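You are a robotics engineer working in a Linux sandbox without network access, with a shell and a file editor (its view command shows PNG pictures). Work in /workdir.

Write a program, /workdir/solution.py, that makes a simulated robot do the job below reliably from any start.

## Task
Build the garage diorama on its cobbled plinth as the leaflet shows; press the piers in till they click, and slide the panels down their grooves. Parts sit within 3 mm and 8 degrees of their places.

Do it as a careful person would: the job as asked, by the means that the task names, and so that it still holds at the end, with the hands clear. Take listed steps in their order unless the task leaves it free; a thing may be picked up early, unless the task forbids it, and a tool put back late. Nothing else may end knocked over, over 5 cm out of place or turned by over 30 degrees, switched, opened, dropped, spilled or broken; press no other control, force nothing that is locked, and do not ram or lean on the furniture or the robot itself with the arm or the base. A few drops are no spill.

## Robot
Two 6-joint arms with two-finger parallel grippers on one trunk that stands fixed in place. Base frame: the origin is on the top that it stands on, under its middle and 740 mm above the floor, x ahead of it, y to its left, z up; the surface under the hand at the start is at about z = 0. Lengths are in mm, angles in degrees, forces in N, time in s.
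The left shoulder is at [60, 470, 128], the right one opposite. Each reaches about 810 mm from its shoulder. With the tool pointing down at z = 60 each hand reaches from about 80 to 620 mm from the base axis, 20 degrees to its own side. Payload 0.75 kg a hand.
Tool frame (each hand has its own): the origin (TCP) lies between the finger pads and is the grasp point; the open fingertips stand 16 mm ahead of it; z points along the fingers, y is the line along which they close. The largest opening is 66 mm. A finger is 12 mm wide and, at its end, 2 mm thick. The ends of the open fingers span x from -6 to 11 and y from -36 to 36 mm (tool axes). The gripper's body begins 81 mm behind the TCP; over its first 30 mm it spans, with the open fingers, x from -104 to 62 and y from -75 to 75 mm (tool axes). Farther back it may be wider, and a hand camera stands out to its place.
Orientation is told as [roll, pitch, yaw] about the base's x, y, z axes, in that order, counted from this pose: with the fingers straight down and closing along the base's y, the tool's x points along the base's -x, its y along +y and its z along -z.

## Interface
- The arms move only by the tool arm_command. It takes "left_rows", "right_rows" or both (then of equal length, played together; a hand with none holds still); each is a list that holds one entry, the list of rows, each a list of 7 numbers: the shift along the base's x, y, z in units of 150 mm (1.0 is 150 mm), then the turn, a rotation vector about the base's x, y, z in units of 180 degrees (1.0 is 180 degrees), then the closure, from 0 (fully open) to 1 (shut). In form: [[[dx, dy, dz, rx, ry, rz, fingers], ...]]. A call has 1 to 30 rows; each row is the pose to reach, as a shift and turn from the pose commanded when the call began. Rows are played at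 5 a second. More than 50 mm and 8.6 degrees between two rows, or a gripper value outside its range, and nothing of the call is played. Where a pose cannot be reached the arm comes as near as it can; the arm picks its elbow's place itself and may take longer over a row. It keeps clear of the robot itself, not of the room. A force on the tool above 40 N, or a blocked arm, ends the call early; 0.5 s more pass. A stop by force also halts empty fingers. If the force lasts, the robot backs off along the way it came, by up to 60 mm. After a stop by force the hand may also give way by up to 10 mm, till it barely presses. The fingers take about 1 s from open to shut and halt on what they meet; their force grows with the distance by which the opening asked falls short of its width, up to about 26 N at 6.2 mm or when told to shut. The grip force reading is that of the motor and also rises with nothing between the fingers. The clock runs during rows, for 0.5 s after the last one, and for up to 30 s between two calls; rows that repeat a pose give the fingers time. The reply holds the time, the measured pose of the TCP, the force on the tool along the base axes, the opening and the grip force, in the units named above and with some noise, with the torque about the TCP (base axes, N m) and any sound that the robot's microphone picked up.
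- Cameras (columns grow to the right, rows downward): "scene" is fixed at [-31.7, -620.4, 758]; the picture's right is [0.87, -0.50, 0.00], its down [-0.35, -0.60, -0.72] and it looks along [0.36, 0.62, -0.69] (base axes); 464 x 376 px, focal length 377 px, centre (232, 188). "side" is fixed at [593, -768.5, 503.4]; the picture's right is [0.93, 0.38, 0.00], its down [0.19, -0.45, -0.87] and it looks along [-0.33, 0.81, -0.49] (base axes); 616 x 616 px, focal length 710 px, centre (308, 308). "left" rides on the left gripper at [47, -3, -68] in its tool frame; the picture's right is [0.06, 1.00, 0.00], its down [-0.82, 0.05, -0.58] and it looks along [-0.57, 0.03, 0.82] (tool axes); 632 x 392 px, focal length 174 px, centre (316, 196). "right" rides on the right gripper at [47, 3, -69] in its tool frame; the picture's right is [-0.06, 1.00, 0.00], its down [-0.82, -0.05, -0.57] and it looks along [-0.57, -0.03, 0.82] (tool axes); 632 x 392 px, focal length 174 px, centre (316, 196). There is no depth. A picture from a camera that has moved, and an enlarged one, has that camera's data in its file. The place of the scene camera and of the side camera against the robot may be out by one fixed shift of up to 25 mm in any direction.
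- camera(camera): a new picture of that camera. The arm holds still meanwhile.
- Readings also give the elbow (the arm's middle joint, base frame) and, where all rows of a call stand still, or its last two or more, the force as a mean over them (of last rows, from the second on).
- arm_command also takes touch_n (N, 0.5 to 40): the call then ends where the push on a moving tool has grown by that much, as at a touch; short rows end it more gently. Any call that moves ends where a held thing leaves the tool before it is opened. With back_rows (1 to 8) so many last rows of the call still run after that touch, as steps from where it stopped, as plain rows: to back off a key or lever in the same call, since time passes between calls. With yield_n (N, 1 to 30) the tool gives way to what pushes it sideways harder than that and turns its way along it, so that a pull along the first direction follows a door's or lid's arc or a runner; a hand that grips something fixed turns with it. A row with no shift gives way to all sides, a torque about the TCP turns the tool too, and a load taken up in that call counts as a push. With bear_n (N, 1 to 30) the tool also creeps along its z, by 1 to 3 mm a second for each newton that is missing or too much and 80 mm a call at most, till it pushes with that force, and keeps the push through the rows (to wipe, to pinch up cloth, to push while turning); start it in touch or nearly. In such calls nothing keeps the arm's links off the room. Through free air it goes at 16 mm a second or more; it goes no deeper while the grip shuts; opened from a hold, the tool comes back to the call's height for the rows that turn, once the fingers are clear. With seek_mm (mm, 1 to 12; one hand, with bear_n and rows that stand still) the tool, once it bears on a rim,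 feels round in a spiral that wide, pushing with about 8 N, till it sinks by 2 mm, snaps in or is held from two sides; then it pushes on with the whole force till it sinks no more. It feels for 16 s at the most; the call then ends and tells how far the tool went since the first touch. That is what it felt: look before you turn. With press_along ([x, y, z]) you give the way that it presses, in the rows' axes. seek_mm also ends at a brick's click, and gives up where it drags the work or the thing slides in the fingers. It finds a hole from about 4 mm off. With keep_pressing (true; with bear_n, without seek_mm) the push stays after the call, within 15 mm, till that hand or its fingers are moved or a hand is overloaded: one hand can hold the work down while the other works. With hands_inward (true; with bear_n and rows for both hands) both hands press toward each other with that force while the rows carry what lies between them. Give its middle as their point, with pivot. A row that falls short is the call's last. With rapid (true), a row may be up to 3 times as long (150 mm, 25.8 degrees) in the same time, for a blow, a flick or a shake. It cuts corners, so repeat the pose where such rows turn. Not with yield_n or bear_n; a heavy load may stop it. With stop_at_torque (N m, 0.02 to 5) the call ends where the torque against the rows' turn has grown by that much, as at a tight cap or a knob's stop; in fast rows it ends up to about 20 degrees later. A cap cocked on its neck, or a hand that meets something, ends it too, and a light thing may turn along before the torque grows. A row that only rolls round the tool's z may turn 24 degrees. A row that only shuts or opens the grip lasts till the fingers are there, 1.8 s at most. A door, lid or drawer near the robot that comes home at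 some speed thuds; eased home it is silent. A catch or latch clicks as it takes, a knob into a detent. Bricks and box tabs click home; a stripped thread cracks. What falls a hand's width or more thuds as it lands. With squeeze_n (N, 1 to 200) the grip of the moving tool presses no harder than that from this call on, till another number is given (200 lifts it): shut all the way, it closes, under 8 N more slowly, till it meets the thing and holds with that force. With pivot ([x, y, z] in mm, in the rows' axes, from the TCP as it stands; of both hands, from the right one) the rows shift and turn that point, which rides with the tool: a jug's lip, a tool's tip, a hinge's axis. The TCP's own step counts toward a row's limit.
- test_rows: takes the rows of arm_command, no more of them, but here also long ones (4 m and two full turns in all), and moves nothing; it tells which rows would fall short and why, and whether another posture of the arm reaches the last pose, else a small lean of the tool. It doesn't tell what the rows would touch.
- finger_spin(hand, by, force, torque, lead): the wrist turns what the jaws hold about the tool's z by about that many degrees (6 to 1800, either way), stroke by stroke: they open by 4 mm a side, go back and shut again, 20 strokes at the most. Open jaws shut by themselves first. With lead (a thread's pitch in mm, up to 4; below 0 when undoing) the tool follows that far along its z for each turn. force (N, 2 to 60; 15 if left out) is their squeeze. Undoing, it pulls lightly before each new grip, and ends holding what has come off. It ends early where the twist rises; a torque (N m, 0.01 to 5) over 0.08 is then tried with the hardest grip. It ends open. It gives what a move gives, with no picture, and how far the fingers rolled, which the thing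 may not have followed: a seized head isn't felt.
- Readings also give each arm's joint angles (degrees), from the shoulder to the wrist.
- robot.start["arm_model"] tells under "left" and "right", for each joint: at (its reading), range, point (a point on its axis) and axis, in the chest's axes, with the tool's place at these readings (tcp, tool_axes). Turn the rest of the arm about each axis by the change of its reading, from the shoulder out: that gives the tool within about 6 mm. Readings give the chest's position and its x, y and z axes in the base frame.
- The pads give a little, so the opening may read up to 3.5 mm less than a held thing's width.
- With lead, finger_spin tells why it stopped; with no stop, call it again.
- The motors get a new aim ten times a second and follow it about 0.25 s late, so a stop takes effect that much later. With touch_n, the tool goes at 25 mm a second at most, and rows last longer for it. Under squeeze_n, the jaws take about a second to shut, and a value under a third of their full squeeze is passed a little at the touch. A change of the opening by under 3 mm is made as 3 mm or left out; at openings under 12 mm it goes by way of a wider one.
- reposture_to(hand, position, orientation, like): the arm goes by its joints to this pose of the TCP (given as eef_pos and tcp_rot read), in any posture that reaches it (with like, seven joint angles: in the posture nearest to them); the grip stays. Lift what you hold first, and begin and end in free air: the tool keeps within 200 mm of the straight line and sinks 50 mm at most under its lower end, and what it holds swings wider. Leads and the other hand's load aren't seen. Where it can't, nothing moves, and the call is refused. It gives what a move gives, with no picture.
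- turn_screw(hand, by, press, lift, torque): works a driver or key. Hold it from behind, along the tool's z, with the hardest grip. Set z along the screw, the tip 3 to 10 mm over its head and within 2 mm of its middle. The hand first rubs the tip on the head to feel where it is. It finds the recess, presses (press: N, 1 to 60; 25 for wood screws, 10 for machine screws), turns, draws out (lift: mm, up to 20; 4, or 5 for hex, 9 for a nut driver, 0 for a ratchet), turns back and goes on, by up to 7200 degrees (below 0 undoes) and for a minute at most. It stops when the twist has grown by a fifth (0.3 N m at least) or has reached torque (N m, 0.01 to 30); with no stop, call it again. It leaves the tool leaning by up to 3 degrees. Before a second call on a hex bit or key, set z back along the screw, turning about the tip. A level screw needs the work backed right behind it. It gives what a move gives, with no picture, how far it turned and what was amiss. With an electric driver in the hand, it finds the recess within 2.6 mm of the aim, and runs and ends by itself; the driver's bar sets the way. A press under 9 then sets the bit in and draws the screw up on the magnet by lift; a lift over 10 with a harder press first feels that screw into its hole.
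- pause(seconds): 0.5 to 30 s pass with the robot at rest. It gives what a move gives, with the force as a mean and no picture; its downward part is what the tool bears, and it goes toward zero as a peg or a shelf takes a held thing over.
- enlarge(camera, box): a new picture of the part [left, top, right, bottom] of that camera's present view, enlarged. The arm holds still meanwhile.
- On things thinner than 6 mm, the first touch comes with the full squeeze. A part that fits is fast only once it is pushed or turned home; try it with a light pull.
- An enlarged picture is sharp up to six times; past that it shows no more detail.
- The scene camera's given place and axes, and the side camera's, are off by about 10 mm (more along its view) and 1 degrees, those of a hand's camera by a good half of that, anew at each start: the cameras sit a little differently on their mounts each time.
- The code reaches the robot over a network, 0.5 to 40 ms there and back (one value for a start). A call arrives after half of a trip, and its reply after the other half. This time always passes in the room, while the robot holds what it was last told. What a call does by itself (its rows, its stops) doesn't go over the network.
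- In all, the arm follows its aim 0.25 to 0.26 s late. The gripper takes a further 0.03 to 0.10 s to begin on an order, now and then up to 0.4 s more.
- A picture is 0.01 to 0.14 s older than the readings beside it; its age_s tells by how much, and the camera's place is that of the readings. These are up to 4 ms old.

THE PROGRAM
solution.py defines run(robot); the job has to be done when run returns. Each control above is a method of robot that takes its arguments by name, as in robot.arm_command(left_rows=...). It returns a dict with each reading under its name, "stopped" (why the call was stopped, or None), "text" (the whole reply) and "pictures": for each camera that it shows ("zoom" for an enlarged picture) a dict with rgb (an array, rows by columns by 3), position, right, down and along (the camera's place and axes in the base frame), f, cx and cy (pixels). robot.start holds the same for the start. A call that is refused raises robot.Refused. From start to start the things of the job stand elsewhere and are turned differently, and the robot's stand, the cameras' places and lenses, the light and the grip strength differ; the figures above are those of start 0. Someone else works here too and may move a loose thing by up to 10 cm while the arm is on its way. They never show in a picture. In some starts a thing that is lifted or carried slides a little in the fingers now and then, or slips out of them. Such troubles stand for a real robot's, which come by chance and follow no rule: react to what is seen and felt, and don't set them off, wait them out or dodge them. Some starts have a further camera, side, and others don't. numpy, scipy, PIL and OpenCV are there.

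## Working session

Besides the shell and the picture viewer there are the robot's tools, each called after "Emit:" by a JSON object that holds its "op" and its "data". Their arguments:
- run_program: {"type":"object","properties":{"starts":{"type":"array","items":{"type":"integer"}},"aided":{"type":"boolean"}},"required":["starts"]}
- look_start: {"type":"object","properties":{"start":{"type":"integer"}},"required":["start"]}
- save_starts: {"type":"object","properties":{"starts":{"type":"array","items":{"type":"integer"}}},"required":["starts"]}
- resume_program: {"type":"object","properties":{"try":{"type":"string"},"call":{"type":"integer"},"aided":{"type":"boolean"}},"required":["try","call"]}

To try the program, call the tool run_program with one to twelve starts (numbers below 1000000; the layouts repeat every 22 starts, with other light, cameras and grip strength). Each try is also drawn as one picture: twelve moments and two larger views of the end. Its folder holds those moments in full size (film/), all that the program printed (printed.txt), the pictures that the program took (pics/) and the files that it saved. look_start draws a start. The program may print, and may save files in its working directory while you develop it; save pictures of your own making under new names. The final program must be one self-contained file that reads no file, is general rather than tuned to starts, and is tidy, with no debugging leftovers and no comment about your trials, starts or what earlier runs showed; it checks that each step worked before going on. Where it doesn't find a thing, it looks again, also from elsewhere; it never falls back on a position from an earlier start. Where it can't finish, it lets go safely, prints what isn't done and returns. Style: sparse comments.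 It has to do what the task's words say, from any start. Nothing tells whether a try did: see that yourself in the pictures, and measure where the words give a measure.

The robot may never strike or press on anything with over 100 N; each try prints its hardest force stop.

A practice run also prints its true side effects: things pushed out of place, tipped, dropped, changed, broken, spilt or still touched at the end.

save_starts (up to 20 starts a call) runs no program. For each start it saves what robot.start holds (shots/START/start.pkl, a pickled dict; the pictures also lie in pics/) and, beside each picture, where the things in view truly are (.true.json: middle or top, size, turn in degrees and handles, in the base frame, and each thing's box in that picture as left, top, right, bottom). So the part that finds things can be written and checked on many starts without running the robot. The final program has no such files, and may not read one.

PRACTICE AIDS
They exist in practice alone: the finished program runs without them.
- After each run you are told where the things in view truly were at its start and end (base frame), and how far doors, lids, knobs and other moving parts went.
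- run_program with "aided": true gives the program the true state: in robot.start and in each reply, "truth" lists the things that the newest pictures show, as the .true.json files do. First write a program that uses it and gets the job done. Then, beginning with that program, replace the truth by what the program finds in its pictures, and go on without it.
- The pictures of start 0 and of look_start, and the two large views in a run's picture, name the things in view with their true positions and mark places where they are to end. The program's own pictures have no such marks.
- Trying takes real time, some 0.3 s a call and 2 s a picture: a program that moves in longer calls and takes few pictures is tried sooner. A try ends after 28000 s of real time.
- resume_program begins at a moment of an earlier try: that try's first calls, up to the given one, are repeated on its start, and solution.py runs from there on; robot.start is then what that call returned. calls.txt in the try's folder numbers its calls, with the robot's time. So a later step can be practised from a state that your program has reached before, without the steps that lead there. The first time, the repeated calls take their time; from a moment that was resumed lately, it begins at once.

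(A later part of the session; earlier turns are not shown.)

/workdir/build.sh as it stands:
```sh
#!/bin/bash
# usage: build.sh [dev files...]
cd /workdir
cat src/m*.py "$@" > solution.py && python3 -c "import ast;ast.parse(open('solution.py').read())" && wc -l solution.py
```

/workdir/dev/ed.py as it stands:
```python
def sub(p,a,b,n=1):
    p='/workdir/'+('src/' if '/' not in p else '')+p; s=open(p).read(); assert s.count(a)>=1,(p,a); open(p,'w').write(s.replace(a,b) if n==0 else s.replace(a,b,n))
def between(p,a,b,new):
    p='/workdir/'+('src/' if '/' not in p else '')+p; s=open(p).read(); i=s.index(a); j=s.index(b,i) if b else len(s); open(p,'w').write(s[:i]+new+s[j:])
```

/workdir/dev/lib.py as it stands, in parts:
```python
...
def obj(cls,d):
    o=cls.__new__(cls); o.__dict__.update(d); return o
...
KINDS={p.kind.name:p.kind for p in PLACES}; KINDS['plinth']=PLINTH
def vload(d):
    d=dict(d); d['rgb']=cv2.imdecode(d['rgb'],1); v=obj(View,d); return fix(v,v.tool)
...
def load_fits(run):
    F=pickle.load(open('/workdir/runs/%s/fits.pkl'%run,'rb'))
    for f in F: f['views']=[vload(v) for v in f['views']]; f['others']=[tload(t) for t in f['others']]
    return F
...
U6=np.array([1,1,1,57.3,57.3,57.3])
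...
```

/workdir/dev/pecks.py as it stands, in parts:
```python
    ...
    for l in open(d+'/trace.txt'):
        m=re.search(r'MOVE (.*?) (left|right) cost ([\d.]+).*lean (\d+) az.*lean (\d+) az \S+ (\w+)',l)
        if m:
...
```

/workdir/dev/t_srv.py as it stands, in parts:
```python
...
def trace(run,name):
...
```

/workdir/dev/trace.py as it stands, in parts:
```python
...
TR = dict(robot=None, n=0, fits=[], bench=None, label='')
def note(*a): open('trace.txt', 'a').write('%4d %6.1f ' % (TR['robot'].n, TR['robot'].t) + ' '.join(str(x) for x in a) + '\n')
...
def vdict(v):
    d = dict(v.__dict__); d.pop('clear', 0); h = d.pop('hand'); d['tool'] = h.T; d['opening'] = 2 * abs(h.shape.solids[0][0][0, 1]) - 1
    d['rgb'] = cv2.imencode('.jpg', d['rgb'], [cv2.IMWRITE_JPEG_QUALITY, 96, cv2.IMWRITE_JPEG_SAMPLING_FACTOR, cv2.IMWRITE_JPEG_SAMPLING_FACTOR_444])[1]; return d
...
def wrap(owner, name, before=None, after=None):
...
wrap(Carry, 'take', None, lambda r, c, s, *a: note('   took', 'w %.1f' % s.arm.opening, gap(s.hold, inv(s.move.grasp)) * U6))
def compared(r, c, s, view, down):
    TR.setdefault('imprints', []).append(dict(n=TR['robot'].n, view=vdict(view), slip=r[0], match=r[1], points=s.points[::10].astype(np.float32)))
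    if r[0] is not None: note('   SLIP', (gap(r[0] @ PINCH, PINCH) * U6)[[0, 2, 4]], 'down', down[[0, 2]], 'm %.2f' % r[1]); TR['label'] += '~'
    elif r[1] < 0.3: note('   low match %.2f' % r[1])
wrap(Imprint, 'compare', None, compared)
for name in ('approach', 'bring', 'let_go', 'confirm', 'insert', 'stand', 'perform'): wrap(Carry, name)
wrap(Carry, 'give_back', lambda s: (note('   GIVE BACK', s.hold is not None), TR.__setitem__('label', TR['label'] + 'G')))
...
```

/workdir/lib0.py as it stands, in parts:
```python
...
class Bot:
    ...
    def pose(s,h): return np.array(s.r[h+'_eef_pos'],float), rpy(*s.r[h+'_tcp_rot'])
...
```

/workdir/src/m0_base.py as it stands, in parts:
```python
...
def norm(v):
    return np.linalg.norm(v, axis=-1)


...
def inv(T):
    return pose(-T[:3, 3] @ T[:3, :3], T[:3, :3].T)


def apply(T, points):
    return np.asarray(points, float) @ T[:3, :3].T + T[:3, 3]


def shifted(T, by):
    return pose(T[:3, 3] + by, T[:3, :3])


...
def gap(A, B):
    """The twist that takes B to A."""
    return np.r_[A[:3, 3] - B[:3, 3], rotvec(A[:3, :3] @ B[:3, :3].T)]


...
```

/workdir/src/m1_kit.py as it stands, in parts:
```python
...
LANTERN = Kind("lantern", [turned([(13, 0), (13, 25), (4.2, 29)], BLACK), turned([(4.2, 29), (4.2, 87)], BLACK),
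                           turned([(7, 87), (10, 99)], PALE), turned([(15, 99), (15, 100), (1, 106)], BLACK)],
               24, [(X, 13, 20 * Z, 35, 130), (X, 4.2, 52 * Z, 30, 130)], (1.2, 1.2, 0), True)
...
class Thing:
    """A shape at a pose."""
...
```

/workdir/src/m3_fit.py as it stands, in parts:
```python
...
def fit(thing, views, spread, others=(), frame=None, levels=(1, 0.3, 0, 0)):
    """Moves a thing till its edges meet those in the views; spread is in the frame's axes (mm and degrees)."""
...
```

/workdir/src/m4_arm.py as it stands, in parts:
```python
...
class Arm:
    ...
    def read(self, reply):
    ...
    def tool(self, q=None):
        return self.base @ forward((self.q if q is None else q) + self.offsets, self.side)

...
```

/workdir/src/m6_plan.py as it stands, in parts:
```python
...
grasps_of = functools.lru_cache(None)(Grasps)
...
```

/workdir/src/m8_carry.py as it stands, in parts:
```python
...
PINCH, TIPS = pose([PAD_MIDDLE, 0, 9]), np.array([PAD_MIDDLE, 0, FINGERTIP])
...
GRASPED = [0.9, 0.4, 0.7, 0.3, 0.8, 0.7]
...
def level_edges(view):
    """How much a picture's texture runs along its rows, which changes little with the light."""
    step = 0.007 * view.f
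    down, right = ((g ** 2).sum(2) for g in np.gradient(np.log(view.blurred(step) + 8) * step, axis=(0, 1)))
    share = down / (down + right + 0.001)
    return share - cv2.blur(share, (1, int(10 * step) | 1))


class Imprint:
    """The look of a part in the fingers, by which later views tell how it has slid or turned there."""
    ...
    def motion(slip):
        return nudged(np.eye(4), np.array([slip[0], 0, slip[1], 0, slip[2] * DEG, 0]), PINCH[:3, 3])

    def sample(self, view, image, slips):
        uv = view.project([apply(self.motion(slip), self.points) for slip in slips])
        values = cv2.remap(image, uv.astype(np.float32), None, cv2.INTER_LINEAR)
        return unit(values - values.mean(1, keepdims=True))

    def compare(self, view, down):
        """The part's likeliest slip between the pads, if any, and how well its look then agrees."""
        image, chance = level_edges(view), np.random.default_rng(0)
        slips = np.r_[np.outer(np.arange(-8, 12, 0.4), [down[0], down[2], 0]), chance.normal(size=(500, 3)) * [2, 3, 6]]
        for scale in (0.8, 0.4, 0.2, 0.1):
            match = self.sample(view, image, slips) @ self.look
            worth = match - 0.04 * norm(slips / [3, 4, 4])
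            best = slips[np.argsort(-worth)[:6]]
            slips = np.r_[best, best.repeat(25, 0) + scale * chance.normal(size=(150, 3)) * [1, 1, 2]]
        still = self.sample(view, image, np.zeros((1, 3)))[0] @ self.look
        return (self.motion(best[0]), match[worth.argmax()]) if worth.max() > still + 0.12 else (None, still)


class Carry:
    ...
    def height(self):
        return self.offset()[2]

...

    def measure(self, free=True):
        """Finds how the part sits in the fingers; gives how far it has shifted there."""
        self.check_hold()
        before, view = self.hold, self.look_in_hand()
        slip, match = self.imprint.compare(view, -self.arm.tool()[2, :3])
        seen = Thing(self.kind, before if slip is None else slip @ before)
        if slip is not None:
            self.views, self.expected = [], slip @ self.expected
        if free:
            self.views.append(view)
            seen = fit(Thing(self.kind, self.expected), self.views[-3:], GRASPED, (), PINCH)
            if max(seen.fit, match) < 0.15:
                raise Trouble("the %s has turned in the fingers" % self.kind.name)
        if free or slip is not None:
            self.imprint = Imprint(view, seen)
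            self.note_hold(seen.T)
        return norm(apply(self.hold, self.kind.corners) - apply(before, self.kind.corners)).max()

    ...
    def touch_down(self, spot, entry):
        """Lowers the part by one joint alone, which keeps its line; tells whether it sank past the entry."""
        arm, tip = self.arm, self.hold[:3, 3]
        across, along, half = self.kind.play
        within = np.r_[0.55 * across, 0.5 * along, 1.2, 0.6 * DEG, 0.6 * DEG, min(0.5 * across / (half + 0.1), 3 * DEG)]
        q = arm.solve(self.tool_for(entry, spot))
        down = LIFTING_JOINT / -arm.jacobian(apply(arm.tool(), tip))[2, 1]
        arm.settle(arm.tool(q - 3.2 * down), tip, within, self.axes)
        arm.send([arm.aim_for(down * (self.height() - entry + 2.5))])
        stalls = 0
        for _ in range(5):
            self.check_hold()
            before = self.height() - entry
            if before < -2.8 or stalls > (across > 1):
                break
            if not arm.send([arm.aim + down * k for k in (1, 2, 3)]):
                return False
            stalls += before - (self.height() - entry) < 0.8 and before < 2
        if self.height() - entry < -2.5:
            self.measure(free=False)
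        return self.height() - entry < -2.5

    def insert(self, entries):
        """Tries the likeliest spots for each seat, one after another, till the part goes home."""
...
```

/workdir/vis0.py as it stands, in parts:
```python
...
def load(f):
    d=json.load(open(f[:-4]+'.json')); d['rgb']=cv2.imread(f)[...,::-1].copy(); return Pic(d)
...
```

View /workdir/v/a.png

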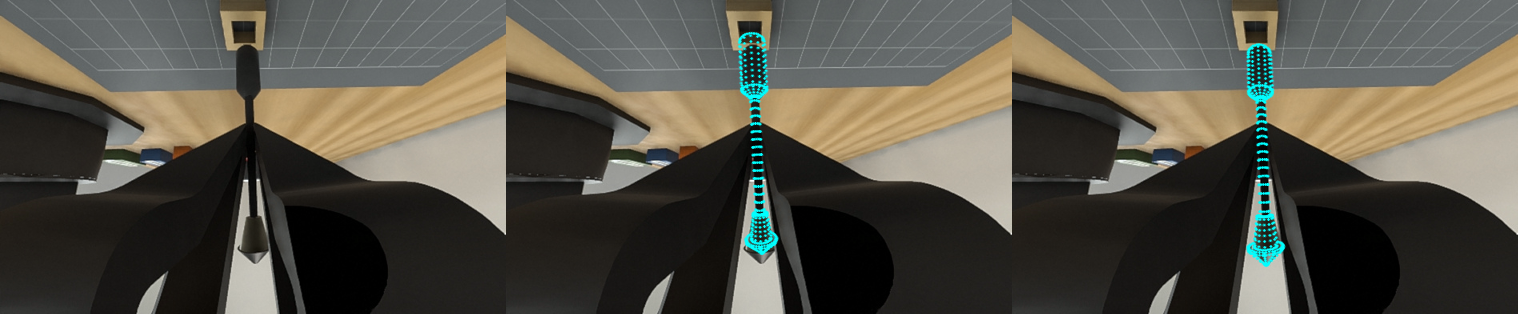

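```bash
cd /workdir && ls -la runs/*/fits.pkl runs/*/imprints.pkl | awk '{print $5,$9}' | tr '\n' ';'; cat > dev/t_slip5.py <<'E'
exec(open('/workdir/dev/lib.py').read())
import sys,collections
for run in sys.argv[1:]:
    F=[f for f in load_fits(run) if f['who']=='measure']; I={i['n']:i for i in pickle.load(open('/workdir/runs/%s/imprints.pkl'%run,'rb'))}
    R=collections.defaultdict(list)
    for n,i in I.items():
        prev=[f for f in F if f['n']<=n][-1]; k=KINDS[prev['name']]; v=vload(i['view'])
        before=prev['T'] if prev['n']<n else (prev['T0'] if i['slip'] is None else inv(i['slip'])@prev['T0'])
        still=fit(Thing(k,before),[v],GRASPED,(),PINCH)
        wide=fit(Thing(k,before),[v],[3,.4,3,.3,4,.7],(),PINCH); d=(gap(wide.T@inv(still.T)@PINCH,PINCH)*U6)[[0,2,4]]
        if i['slip'] is not None:
            s=fit(Thing(k,i['slip']@before),[v],GRASPED,(),PINCH); e=(gap(i['slip']@PINCH,PINCH)*U6)[[0,2,4]]
            if norm(e)>1.5: print(run[:3],n,k.name,'free' if prev['n']==n else 'in',e,'m %.2f still %.2f slipped %.2f wide %.2f'%(i['match'],still.fit,s.fit,wide.fit),d)
        else: R[k.name].append((wide.fit/still.fit,norm(d)))
    for k,v in R.items(): print('   ',k,len(v),np.array(sorted(v)[-2:]).ravel())
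E
export OMP_NUM_THREADS=1; python3 dev/t_slip5.py 031_start134 > /tmp/a.txt & python3 dev/t_slip5.py 032_start141; wait; cat /tmp/a.txt; grep -h -B30 SLIP runs/029_*/trace.txt runs/030_*/trace.txt | grep "MOVE\|SLIP" | awk '/MOVE/{m=$4" "$5} /SLIP/{print m,$0}' | cut -c1-100
```

```text
11639256 runs/020_start0/fits.pkl;15743196 runs/021_start0/fits.pkl;15423628 runs/023_start3/fits.pkl;5 runs/024_start0/fits.pkl;5 runs/026_start111/fits.pkl;33809223 runs/028_start133/imprints.pkl;20500183 runs/028_start134/imprints.pkl;21635276 runs/028_start139/imprints.pkl;25602578 runs/029_start136/imprints.pkl;20683290 runs/029_start137/imprints.pkl;23758165 runs/029_start138/imprints.pkl;21452971 runs/029_start151/imprints.pkl;19790185 runs/030_start141/imprints.pkl;20342914 runs/030_start142/imprints.pkl;20332371 runs/030_start143/imprints.pkl;24197702 runs/030_start144/imprints.pkl;21620793 runs/030_start145/imprints.pkl;35135629 runs/031_start134/fits.pkl;10547426 runs/031_start134/imprints.pkl;25854198 runs/032_start141/fits.pkl;8118537 runs/032_start141/imprints.pkl;032 1367 lantern free [-2.35  0.4  10.96] m 0.42 still 0.50 slipped 0.23 wide 0.56 [ 1.01  0.89 -1.76]
032 1372 lantern free [ 3.08 -4.67  3.61] m 0.26 still 0.17 slipped 0.10 wide 0.19 [ 1.74  2.42 -0.54]
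032 1395 lantern free [-0.44 -5.29  2.16] m 0.29 still 0.38 slipped 0.19 wide 0.47 [-0.84 -1.13  1.57]
    tall pier 21 [1.02 0.05 1.03 1.19]
    short pier 10 [1.03 0.73 1.04 0.66]
    long window panel 8 [1.16 3.69 1.18 2.25]
    door panel 4 [1.02 0.75 1.05 0.43]
    short window panel 10 [1.09 1.5  1.12 1.88]
    yard panel 8 [1.18 3.32 1.2  2.03]
    roof 7 [1.01 0.02 1.02 0.04]
    chimney 7 [1.02 0.34 1.02 0.66]
    drum 10 [1.12 1.79 1.13 1.29]
    pump 7 [1.07 1.45 1.1  1.75]
    lantern 1 [1.38 4.59]
031 188 tall pier free [ 0.82 -0.85 -3.39] m 0.71 still 0.60 slipped 0.59 wide 0.62 [ 0.19 -0.2  -0.66]
031 423 tall pier free [1.87 8.85 1.24] m 0.70 still 0.18 slipped 0.58 wide 0.52 [ 3.98  4.99 -1.01]
031 1607 lantern in [ 1.44 -0.62 -8.69] m 0.54 still 0.39 slipped 0.36 wide 0.42 [-3.93  2.64 -0.27]
    tall pier 35 [1.24 2.52 1.33 2.75]
    short pier 7 [1.02 1.29 1.05 0.96]
    long window panel 3 [1.02 0.98 1.03 2.12]
    door panel 3 [1.   1.45 1.02 0.92]
    short window panel 6 [1.02 0.97 1.07 2.9 ]
    yard panel 11 [1.02 0.84 1.18 1.26]
    roof 4 [1.01 0.18 1.01 0.17]
    chimney 4 [1.04 0.71 1.12 1.29]
    drum 13 [1.07 3.12 1.1  3.07]
    pump 4 [1.01 0.71 1.17 2.42]
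    lantern 16 [1.27 3.18 1.28 3.42]
lantern right  740  979.5    SLIP [ 0.1  -0.71  1.71] down [0.67 0.74] m 0.55
lantern right  762 1001.3    SLIP [ 0.8   0.41 -6.85] down [0.69 0.73] m 0.52
tall pier  105  226.0    SLIP [ 0.58  0.87 -0.23] down [0.45 0.89] m 0.70
short window  366  515.0    SLIP [ 0.8   3.4  -0.02] down [0.17 0.99] m 0.65
roof right  509  679.3    SLIP [ 0.07  0.17 -0.08] down [0.77 0.64] m 0.74
lantern right  636  833.3    SLIP [ 0.09 -0.26  1.27] down [0.65 0.76] m 0.76
chimney right  585  755.9    SLIP [-1.56  1.22 -3.74] down [0.56 0.83] m 0.64
tall pier  106  228.2    SLIP [ 1.3   1.46 -1.07] down [0.57 0.82] m 0.72
tall pier  197  307.0    SLIP [0.18 2.39 0.  ] down [0.08 1.  ] m 0.79
door panel  325  465.4    SLIP [ 1.12  7.16 -4.47] down [0.27 0.96] m 0.37
short window  365  501.7    SLIP [2.29 4.52 0.34] down [0.49 0.87] m 0.54
yard panel  522  680.0    SLIP [ 0.44  1.38 -0.17] down [0.26 0.96] m 0.71
roof right  540  730.3    SLIP [0.01 0.04 0.3 ] down [0.77 0.64] m 0.70
lantern right  669  886.0    SLIP [ 0.52 -0.55 -0.18] down [0.67 0.74] m 0.45
chimney right  590  816.4    SLIP [-1.39  1.49 -1.69] down [0.56 0.83] m 0.72
lantern right  705  968.6    SLIP [ 0.7   0.31 -3.35] down [0.67 0.74] m 0.43
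door panel  351  532.5    SLIP [0.3  1.26 1.33] down [0.16 0.99] m 0.67
door panel  310  448.9    SLIP [ 0.48 -0.44  1.12] down [0.26 0.97] m 0.58
lantern right  676  869.2    SLIP [ 0.33 -0.08  0.36] down [0.67 0.74] m 0.42
tall pier  107  216.0    SLIP [-0.11  0.81  0.4 ] down [0.57 0.82] m 0.79
tall pier  161  267.7    SLIP [ 0.53  0.93 -0.66] down [0.34 0.94] m 0.80
door panel  324  480.6    SLIP [ 0.15  6.63 -1.86] down [0.17 0.99] m 0.67
drum right  617  803.0    SLIP [-0.37 -0.06 -0.13] down [0.22 0.97] m 0.90
```

```bash
cd /workdir && cat > dev/t_slip6.py <<'E'
exec(open('/workdir/dev/lib.py').read())
import sys
def search(im,view,down,pen):
    image, chance = level_edges(view), np.random.default_rng(0)
    slips = np.r_[np.outer(np.arange(-8, 12, 0.4), [down[0], down[1], 0]), chance.normal(size=(500, 3)) * [2, 3, 6]]
    for scale in (0.8, 0.4, 0.2, 0.1):
        match = im.sample(view, image, slips) @ im.look
        worth = match - pen(slips)
        best = slips[np.argsort(-worth)[:6]]
        slips = np.r_[best, best.repeat(25, 0) + scale * chance.normal(size=(150, 3)) * [1, 1, 2]]
    return best[0],match[worth.argmax()]
import re
for run in sys.argv[1:]:
    I=pickle.load(open(run+'/imprints.pkl','rb')); L=open(run+'/trace.txt').read().split('\n'); info={}; kind=None; took=False
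    for l in L:
        m=re.search(r'MOVE (.*?) (left|right)',l)
        if m: kind=m.group(1); took=False
        if 'took' in l: took=True
        m=re.match(r' *(\d+) .*SLIP.*down \[(.*?)\]',l)
        if m and took: info[int(m.group(1))]=(kind,np.array(m.group(2).split(),float))
    for a,b in zip(I,I[1:]):
        if b['n'] in info and info[b['n']][0]!='lantern':
            kind,down=info[b['n']]; va,vb=vload(a['view']),vload(b['view'])
            P=b['points'].astype(float); r=np.random.default_rng(0); d=norm(P[:,None]-P); nb=np.argsort(d,1)[:,1:6]
            w=r.uniform(0,.5,(len(P),5,1)); P=np.r_[P,(P[:,None]*(1-w)+P[nb]*w).reshape(-1,3)]
            im=obj(Imprint,dict(points=P)); im.look=im.sample(va,level_edges(va),np.zeros((1,3)))[0]
            still=im.sample(vb,level_edges(vb),np.zeros((1,3)))[0]@im.look
            A=np.array([[down[0],down[1],0],[-down[1],down[0],0],[0,0,1]])
            o=[search(im,vb,down,p) for p in (lambda s:.04*norm(s/[3,4,4]),lambda s:.04*np.abs(s@A.T/[6,1.5,2]).sum(1),lambda s:.04*np.abs(s@A.T/[6,.7,1]).sum(1))]
            print(run[-3:],b['n'],kind,(gap(b['slip']@PINCH,PINCH)*U6)[[0,2,4]],'still %.2f'%still,*['%s %.2f'%x for x in o])
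E
export OMP_NUM_THREADS=1; python3 dev/t_slip6.py runs/028_* runs/029_* runs/030_* runs/031_*
```

```text
133 350 short pier [ -1.98   7.98 -11.07] still 0.07 [4.78 0.05 1.28] 0.34 [ 3.61  1.37 -0.05] 0.30 [-0.  0.  0.] 0.07
133 368 short pier [-0.41  5.84 -8.16] still -0.30 [1.64 1.19 0.14] 0.67 [ 5.38 -5.93  0.13] 0.67 [ 5.25 -5.51  0.02] 0.66
133 385 short pier [ 0.7   2.85 -4.4 ] still 0.17 [ 0.68  2.92 -4.28] 0.89 [0.93 0.93 0.01] 0.81 [ 2.09 -1.55  0.02] 0.77
133 875 short window panel [0.8  3.27 0.12] still -0.14 [ 0.41  3.32 -1.03] 0.71 [0.57 3.55 0.06] 0.70 [0.61 3.56 0.  ] 0.70
133 987 yard panel [0.72 2.67 0.02] still -0.11 [ 0.88  1.72 -0.23] 0.86 [ 0.82  1.92 -0.2 ] 0.86 [0.77 2.64 0.05] 0.84
133 1008 roof [ 0.82  0.95 -4.07] still 0.10 [2.52 2.56 1.51] 0.31 [2.57 2.48 1.67] 0.31 [2.52 2.52 1.46] 0.31
133 1109 chimney [1.87 0.88 0.67] still -0.30 [1.89 0.63 2.46] 0.48 [1.92 0.54 0.  ] 0.45 [1.92 0.54 0.  ] 0.45
134 537 chimney [-1.55  1.33 -3.35] still 0.33 [-1.55  1.63 -1.99] 0.59 [-1.01  1.04 -0.25] 0.55 [-0.74  0.69  0.  ] 0.52
139 236 short pier [-0.05  1.1  -2.44] still 0.42 [-0.09  1.53 -0.12] 0.66 [-0.03  1.26 -0.21] 0.66 [ 0.37  0.25 -0.01] 0.61
139 345 door panel [ 0.57  5.92 -1.99] still -0.08 [ 0.6   7.05 -1.84] 0.59 [ 0.63  5.99 -2.  ] 0.56 [ 0.61  6.85 -1.7 ] 0.58
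139 577 yard panel [0.65 5.27 0.19] still -0.17 [0.88 5.73 1.36] 0.81 [0.74 5.16 0.63] 0.79 [0.76 5.38 0.67] 0.80
137 105 tall pier [ 0.58  0.87 -0.23] still 0.19 [ 0.74  0.84 -0.43] 0.78 [ 0.63  0.89 -0.39] 0.78 [ 0.46  1.2  -0.08] 0.78
137 366 short window panel [ 0.8   3.4  -0.02] still -0.21 [0.61 4.29 0.34] 0.85 [0.65 4.02 0.28] 0.85 [0.68 3.92 0.02] 0.84
138 585 chimney [-1.56  1.22 -3.74] still 0.41 [-2.01  1.66 -4.6 ] 0.66 [-1.43  0.89 -4.12] 0.64 [0. 0. 0.] 0.41
151 106 tall pier [ 1.3   1.46 -1.07] still 0.02 [ 0.75  2.5  -0.5 ] 0.79 [ 1.05  1.73 -0.91] 0.79 [ 1.1   1.65 -0.85] 0.79
151 197 tall pier [0.18 2.39 0.  ] still -0.31 [0.19 2.4  0.  ] 0.86 [0.19 2.4  0.  ] 0.86 [0.19 2.4  0.  ] 0.86
151 325 door panel [ 1.12  7.16 -4.47] still 0.18 [ 1.    4.11 -5.11] 0.43 [ 1.17  3.76 -4.33] 0.44 [-0.5  -0.51  0.49] 0.32
151 365 short window panel [2.29 4.52 0.34] still -0.14 [2.17 5.04 0.36] 0.69 [ 2.38  4.32 -0.05] 0.67 [2.35 4.18 0.  ] 0.66
151 522 yard panel [ 0.44  1.38 -0.17] still 0.02 [ 0.39  1.76 -0.31] 0.79 [ 0.4   1.91 -0.16] 0.80 [ 0.42  1.79 -0.1 ] 0.79
141 540 roof [0.01 0.04 0.3 ] still 0.49 [-0.3  -0.12 -0.15] 0.65 [-0.13 -0.09  0.21] 0.65 [-0.14  0.08  0.11] 0.68
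142 590 chimney [-1.39  1.49 -1.69] still 0.62 [-1.35  1.21 -3.04] 0.83 [-1.14  1.12 -1.7 ] 0.81 [-0.99  1.11 -0.54] 0.77
143 351 door panel [0.3  1.26 1.33] still 0.74 [0.07 0.87 0.26] 0.79 [0.08 1.01 0.42] 0.80 [0.1  0.86 0.37] 0.79
145 107 tall pier [-0.11  0.81  0.4 ] still 0.65 [-0.11  0.81  0.4 ] 0.81 [0.23 0.29 0.02] 0.80 [0.23 0.29 0.02] 0.80
145 161 tall pier [ 0.53  0.93 -0.66] still 0.12 [ 0.5   0.84 -0.74] 0.78 [ 0.43  1.08 -0.48] 0.77 [ 0.43  1.08 -0.48] 0.77
145 324 door panel [ 0.15  6.63 -1.86] still -0.21 [ 0.04  6.43 -2.59] 0.85 [ 0.41  6.18 -1.48] 0.84 [ 0.4   6.19 -1.4 ] 0.83
145 617 drum [-0.37 -0.06 -0.13] still 0.75 [-0.3  -0.23 -0.08] 0.90 [-0.12 -0.6  -0.07] 0.90 [-0.12 -0.59 -0.08] 0.90
134 188 tall pier [ 0.82 -0.85 -3.39] still 0.57 [ 1.35 -1.66 -4.41] 0.77 [ 0.3   0.26 -1.16] 0.72 [ 0.24  0.32 -0.97] 0.71
134 423 tall pier [1.87 8.85 1.24] still -0.08 [1.91 8.84 1.22] 0.72 [2.02 8.58 1.14] 0.71 [2.63 7.52 0.61] 0.65
```

```bash
cd /workdir && cat > dev/t_l5.py <<'E'
exec(open('/workdir/dev/lib.py').read())
import sys,re
g=grasps_of(LANTERN)
def slipfit(before,v,down):
    tries=[fit(Thing(LANTERN,shifted(before,down*k)),[v],s,(),PINCH) for k,s in ((0,GRASPED),(0,WIDE),(5,WIDE))]
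    return max(tries,key=lambda t:t.fit*(1.3 if t is tries[0] else 1)),tries
WIDE=[2,.4,2,.3,3,.7]
for run in sys.argv[1:]:
    T=open(run+'/trace.txt').read().split('==== step 17')[1]; n0=int(T.split('\n')[1].split()[0]); lean=int(re.search(r'lean (\d+)',T).group(1))
    I=[i for i in pickle.load(open(run+'/imprints.pkl','rb')) if i['n']>n0][:2]
    C=[G for G,w in zip(g.poses,g.widths) if w<5 and abs(math.degrees(math.atan2(-G[2,0],-G[2,2]))-lean)<3]
    for i in I:
        v=vload(i['view']); true=max((fit(Thing(LANTERN,inv(G)),[v],[1.5,.4,1.5,.3,1.5,.7],(),PINCH) for G in C),key=lambda t:t.fit); down=-true.T[:3,2]; s=''
        for slip in ([0,0,0],[*(2*down[[0,2]]),0],[*(4*down[[0,2]]),0],[*(7*down[[0,2]]),0],[*(10*down[[0,2]]),0],[0,0,5],[0,0,-5]):
            t,tr=slipfit(inv(Imprint.motion(slip))@true.T,v,down); e=apply(inv(true.T),t.T[:3,3])
            s+=' | %.2f>%.2f %4.1f %4.1f'%(tr[0].fit,max(x.fit for x in tr[1:]),e[1],e[2])
        print(run[-3:],'%.2f'%true.fit,s)
E
export OMP_NUM_THREADS=1; python3 dev/t_l5.py runs/028_start134 runs/029_* runs/030_*
```

```text
134 0.51  | 0.51>0.50 -0.0 -0.0 | 0.46>0.51  1.2  1.3 | 0.45>0.51  2.4  2.6 | 0.24>0.50 -0.0 -0.0 | 0.19>0.46  2.8  2.8 | 0.34>0.47 -0.1  0.2 | 0.45>0.50  2.3  1.6
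134 0.50  | 0.52>0.52 -0.1 -0.1 | 0.50>0.53  0.9  1.0 | 0.39>0.53 -0.4 -0.3 | 0.21>0.53 -0.3 -0.1 | 0.18>0.52 -0.2 -0.1 | 0.50>0.55 -1.7 -1.1 | 0.44>0.49  2.0  1.5
136 0.56  | 0.56>0.58 -0.2 -0.1 | 0.54>0.59  0.8  1.0 | 0.50>0.58  2.1  2.5 | 0.26>0.59  0.1  0.2 | 0.22>0.58  0.6  0.8 | 0.46>0.59 -1.6 -0.9 | 0.48>0.55  1.9  1.5
136 0.53  | 0.52>0.55  0.1  0.0 | 0.53>0.55  1.1  1.1 | 0.51>0.52  2.2  2.4 | 0.23>0.52  0.9  0.9 | 0.19>0.54  1.5  1.5 | 0.48>0.58 -1.4 -0.7 | 0.47>0.51  2.0  1.4
137 0.42  | 0.43>0.42 -0.2 -0.0 | 0.41>0.44  0.3  0.4 | 0.32>0.44  0.1  0.1 | 0.19>0.41 -0.1  0.1 | 0.12>0.39  3.3  3.4 | 0.36>0.43 -2.1 -1.2 | 0.38>0.43  2.1  1.3
137 0.46  | 0.46>0.44 -0.2 -0.0 | 0.40>0.44  0.7  0.8 | 0.40>0.44  2.2  2.4 | 0.18>0.46 -0.1  0.0 | 0.12>0.43  3.7  3.6 | 0.36>0.43 -2.0 -1.1 | 0.40>0.42  1.9  1.3
138 0.50  | 0.51>0.51 -0.1 -0.0 | 0.50>0.52  1.0  1.4 | 0.47>0.52  2.0  2.8 | 0.30>0.52  2.0  2.6 | 0.24>0.52  1.2  1.6 | 0.36>0.52  0.0  0.4 | 0.39>0.49  3.7  0.8
138 0.54  | 0.55>0.58 -0.2 -0.2 | 0.54>0.57  0.9  1.3 | 0.48>0.57  2.0  2.8 | 0.25>0.57 -0.1  0.1 | 0.24>0.57  0.6  1.0 | 0.49>0.59 -1.4 -0.8 | 0.35>0.55 -0.6 -0.7
151 0.44  | 0.44>0.47 -0.1 -0.0 | 0.42>0.45  0.2  0.4 | 0.26>0.45 -0.4 -0.3 | 0.17>0.44 -0.2 -0.1 | 0.14>0.44  0.0  0.2 | 0.38>0.46 -3.5 -0.9 | 0.34>0.44  4.0  1.2
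151 0.47  | 0.47>0.48 -0.0  0.0 | 0.44>0.50  0.7  0.9 | 0.31>0.50  1.1  1.3 | 0.14>0.50  1.1  1.2 | 0.13>0.50  1.2  1.3 | 0.45>0.50 -1.5 -1.2 | 0.46>0.49  1.6  1.5
141 0.55  | 0.56>0.55 -0.1 -0.0 | 0.52>0.55  0.8  0.9 | 0.47>0.55  2.1  2.6 | 0.26>0.55  0.3  0.4 | 0.21>0.55  0.8  1.0 | 0.46>0.56 -1.6 -0.9 | 0.39>0.53 -0.2 -0.3
141 0.58  | 0.59>0.59 -0.1 -0.1 | 0.56>0.59  1.0  1.2 | 0.53>0.59  2.2  2.6 | 0.25>0.59  0.3  0.4 | 0.22>0.57  1.2  1.4 | 0.51>0.61 -1.5 -1.0 | 0.51>0.56  1.9  1.6
142 0.54  | 0.56>0.57 -0.3 -0.2 | 0.53>0.57  0.8  1.2 | 0.48>0.57  2.0  2.8 | 0.28>0.57 -0.2  0.1 | 0.25>0.56  0.3  0.8 | 0.48>0.58 -1.7 -0.7 | 0.39>0.54 -0.6 -0.6
142 0.56  | 0.57>0.57 -0.1 -0.0 | 0.55>0.57  1.1  1.3 | 0.54>0.56  2.2  2.6 | 0.25>0.57  0.3  0.4 | 0.21>0.54  2.0  2.3 | 0.47>0.57 -1.4 -0.8 | 0.50>0.52  1.7  1.4
143 0.41  | 0.42>0.41 -0.1 -0.0 | 0.37>0.41  0.5  0.6 | 0.26>0.41 -0.4 -0.3 | 0.17>0.41 -0.2 -0.1 | 0.14>0.41 -0.0  0.1 | 0.36>0.41 -2.0 -1.1 | 0.33>0.42  4.3  1.0
143 0.44  | 0.47>0.50  0.1  0.2 | 0.47>0.48  0.5  0.5 | 0.30>0.50  0.7  0.6 | 0.15>0.48  0.5  0.5 | 0.12>0.49  0.7  0.6 | 0.46>0.47 -1.9 -1.4 | 0.41>0.50  1.7  1.3
144 0.55  | 0.56>0.55 -0.1 -0.0 | 0.53>0.55  0.9  1.0 | 0.47>0.55  2.1  2.3 | 0.28>0.55  0.2  0.3 | 0.22>0.53  0.9  0.9 | 0.46>0.55 -1.6 -0.9 | 0.45>0.54  1.9  1.3
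144 0.62  | 0.62>0.62 -0.1 -0.0 | 0.59>0.62  0.9  0.9 | 0.54>0.61  2.2  2.3 | 0.26>0.62  0.3  0.3 | 0.25>0.61  0.8  0.9 | 0.51>0.62 -1.5 -1.0 | 0.50>0.60  1.8  1.3
145 0.56  | 0.55>0.53 -0.1 -0.1 | 0.48>0.51  0.9  1.1 | 0.41>0.51  2.1  2.7 | 0.25>0.50 -0.0  0.1 | 0.21>0.49  0.7  0.9 | 0.51>0.51 -1.6 -1.0 | 0.33>0.51 -0.1 -0.2
145 0.51  | 0.50>0.49 -0.0  0.0 | 0.49>0.49  1.2  1.5 | 0.50>0.48  2.2  2.6 | 0.23>0.49  0.3  0.5 | 0.16>0.48  1.7  2.0 | 0.42>0.50 -1.6 -1.1 | 0.45>0.48  1.8  1.4
```

```bash
cd /workdir && python3 - <<'E'
s=open('dev/t_l5.py').read()
i=s.index('    for i in I:')
s=s[:i]+'''    v0,v=vload(I[0]['view']),vload(I[1]['view'])
    true=max((fit(Thing(LANTERN,inv(G)),[v0],GRASPED,(),PINCH) for G in C),key=lambda t:t.fit); s=''
    for k in (0,2,4,7,10,-3):
        before=true.T@pose(k*Z); t=fit(Thing(LANTERN,before),[v],[.1,.1,5,.1,.1,.1],(),before); e=apply(inv(true.T),t.T[:3,3])
        s+=' | %.2f %4.1f %4.1f'%(t.fit,e[1],e[2])
    print(run[-3:],'%.2f'%true.fit,s)
'''
open('dev/t_l6.py','w').write(s)
E
export OMP_NUM_THREADS=1; python3 dev/t_l6.py runs/028_start134 runs/029_* runs/030_*
```

```text
134 0.50  | 0.47 -0.0  0.1 | 0.47  0.0  0.1 | 0.47  0.0  0.1 | 0.47  0.0  0.1 | 0.47  0.0  0.1 | 0.47 -0.0  0.1
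136 0.54  | 0.51 -0.0 -0.0 | 0.50  0.0  0.0 | 0.51 -0.0 -0.0 | 0.51  0.0  0.0 | 0.51  0.0  0.0 | 0.50 -0.0  0.0
137 0.41  | 0.35 -0.0  0.2 | 0.34  0.0  0.3 | 0.34  0.0  0.3 | 0.35  0.0  0.3 | 0.34  0.0  0.3 | 0.33  0.0  0.3
138 0.48  | 0.47  0.0  0.1 | 0.47  0.0  0.1 | 0.47  0.0  0.1 | 0.47  0.0  0.1 | 0.47  0.0  0.2 | 0.47  0.0  0.1
151 0.40  | 0.25  0.0  1.3 | 0.25  0.0  1.3 | 0.25  0.0  1.4 | 0.26  0.0  1.4 | 0.10  0.0 14.5 | 0.25  0.0  1.3
141 0.54  | 0.52 -0.0 -0.1 | 0.52 -0.0 -0.1 | 0.52 -0.0 -0.1 | 0.51 -0.0 -0.1 | 0.51 -0.0 -0.1 | 0.52 -0.0 -0.1
142 0.50  | 0.52  0.0  0.1 | 0.52  0.0  0.2 | 0.52  0.0  0.2 | 0.52  0.0  0.2 | 0.52  0.0  0.2 | 0.51  0.0  0.1
143 0.39  | 0.33  0.0  0.7 | 0.33  0.0  0.8 | 0.33  0.0  0.8 | 0.33  0.0  0.8 | 0.19  0.0 18.5 | 0.33  0.0  0.7
144 0.55  | 0.56 -0.0 -0.0 | 0.56 -0.0  0.0 | 0.56 -0.0  0.0 | 0.56 -0.0  0.0 | 0.56 -0.0  0.0 | 0.56 -0.0 -0.0
145 0.54  | 0.42 -0.0 -0.1 | 0.42 -0.0 -0.0 | 0.42 -0.0 -0.0 | 0.42 -0.0 -0.0 | 0.43 -0.0 -0.0 | 0.42 -0.0 -0.1
```

```bash
cd /workdir && python3 - <<'E'
import sys; sys.path.insert(0,'/workdir/dev')
from ed import sub,between
sub('m8_carry.py','''        slips = np.r_[np.outer(np.arange(-8, 12, 0.4), [down[0], down[2], 0]), chance''','''        ways = np.array([[down[0], down[2], 0], [-down[2], down[0], 0], Z])
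        slips = np.r_[np.outer(np.arange(-8, 12, 0.4), ways[0]), chance''')
sub('m8_carry.py','worth = match - 0.04 * norm(slips / [3, 4, 4])','worth = match - np.abs(slips @ ways.T) @ [0.007, 0.025, 0.02]')
sub('m8_carry.py','''        return (self.motion(best[0]), match[worth.argmax()]) if worth.max() > still + 0.12 else (None, still)''','''        moved = (match[worth.argmax()] + worth.max()) / 2
        return (self.motion(best[0]), moved) if moved > still + 0.13 else (None, still)''')
sub('m8_carry.py','''    def measure(self, free=True):''','''    def slip_in(self, view):
        """The part's slip since the last view, where its outline bears that out, and how well its look agrees."""
        def outlined(T, spread=GRASPED, frame=PINCH):
            return fit(Thing(self.kind, T), [view], spread, (), frame)

        slip, match = self.imprint.compare(view, -self.arm.tool()[2, :3])
        least = 0.75
        if self.kind is LANTERN:
            # It has no texture to go by.
            slid, least = outlined(self.hold, [0.1, 0.1, 6, 0.1, 0.1, 0.1], self.hold).T, 1.0
            slip = slid @ inv(self.hold) if norm(gap(slid, self.hold)) > 1.5 else None
        if slip is not None and outlined(slip @ self.hold).fit < least * outlined(self.hold).fit:
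            slip = None
        return slip, match

    def measure(self, free=True):''')
sub('m8_carry.py','''        slip, match = self.imprint.compare(view, -self.arm.tool()[2, :3])
        seen =''','''        slip, match = self.slip_in(view)
        seen =''')
between('dev/trace.py','def compared(','for name in (\'approach\'','''def compared(r, c, s, view):
    TR.setdefault('imprints', []).append(dict(n=TR['robot'].n, view=vdict(view), slip=r[0], match=r[1], hold=s.hold, name=s.kind.name, points=s.imprint.points[::10].astype(np.float32)))
    if r[0] is not None: note('   SLIP', (gap(r[0] @ PINCH, PINCH) * U6)[[0, 2, 4]], 'down', -s.arm.tool()[2, [0, 2]], 'm %.2f' % r[1]); TR['label'] += '~'
    elif r[1] < 0.3: note('   low match %.2f' % r[1])
wrap(Carry, 'slip_in', None, compared)
''')
s=open('dev/t_l6.py').read().replace("if i['n']>n0][:2]","if i['n']>n0]")
i=s.index('    for k in (0,2')
s=s[:i]+'''    for i in I[1:]:
        v=vload(i['view']); t=fit(Thing(LANTERN,true.T),[v],[.1,.1,6,.1,.1,.1],(),true.T); e=apply(inv(true.T),t.T[:3,3])
        s+=' | %4.1f %.2f'%(e[2],fit(Thing(LANTERN,t.T),[v],GRASPED,(),PINCH).fit/fit(Thing(LANTERN,true.T),[v],GRASPED,(),PINCH).fit)
    print(run[-3:],'%.2f'%true.fit,s)
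'''
open('dev/t_l7.py','w').write(s)
E
export OMP_NUM_THREADS=1; python3 dev/t_l7.py runs/028_start134 runs/029_* runs/030_*
```

```text
134 0.50  |  0.1 1.00 |  3.0 1.14
136 0.54  |  0.0 1.00 |  0.2 0.98 | -0.1 1.00 | -0.1 1.00
137 0.41  |  0.3 1.04 |  0.2 1.03 |  0.2 1.02 |  0.1 1.01 |  4.3 1.30
138 0.48  |  0.1 1.00 |  0.4 1.01
151 0.40  |  1.3 1.02 |  1.5 0.91
141 0.54  | -0.1 1.01 | -0.5 0.87
142 0.50  |  0.1 1.00 |  0.1 1.01 |  0.6 1.01
143 0.39  |  0.7 1.03 |  1.0 1.00
144 0.55  | -0.0 1.00 | -0.2 1.00
145 0.54  | -0.1 0.99 | -0.9 0.92
```

```bash
cd /workdir && python3 - <<'E'
import sys; sys.path.insert(0,'/workdir/dev')
from ed import sub,between
sub('m8_carry.py','''        if self.height() - entry < -2.5:
            self.measure(free=False)''','''        if self.height() - entry < -2.5 and self.kind is not LANTERN:
            self.measure(free=False)''')
E
./build.sh dev/trace.py; python3 -m pyflakes solution.py 2>&1 | head -5; awk 'length>125' src/*.py | wc -l; rm -rf runs/03[12]*/pics; df -h /workdir | tail -1
```

```text
2040 solution.py
python3.13: No module named pyflakes
7
/dev/vda        252G  3.8G   78G   5% /
```

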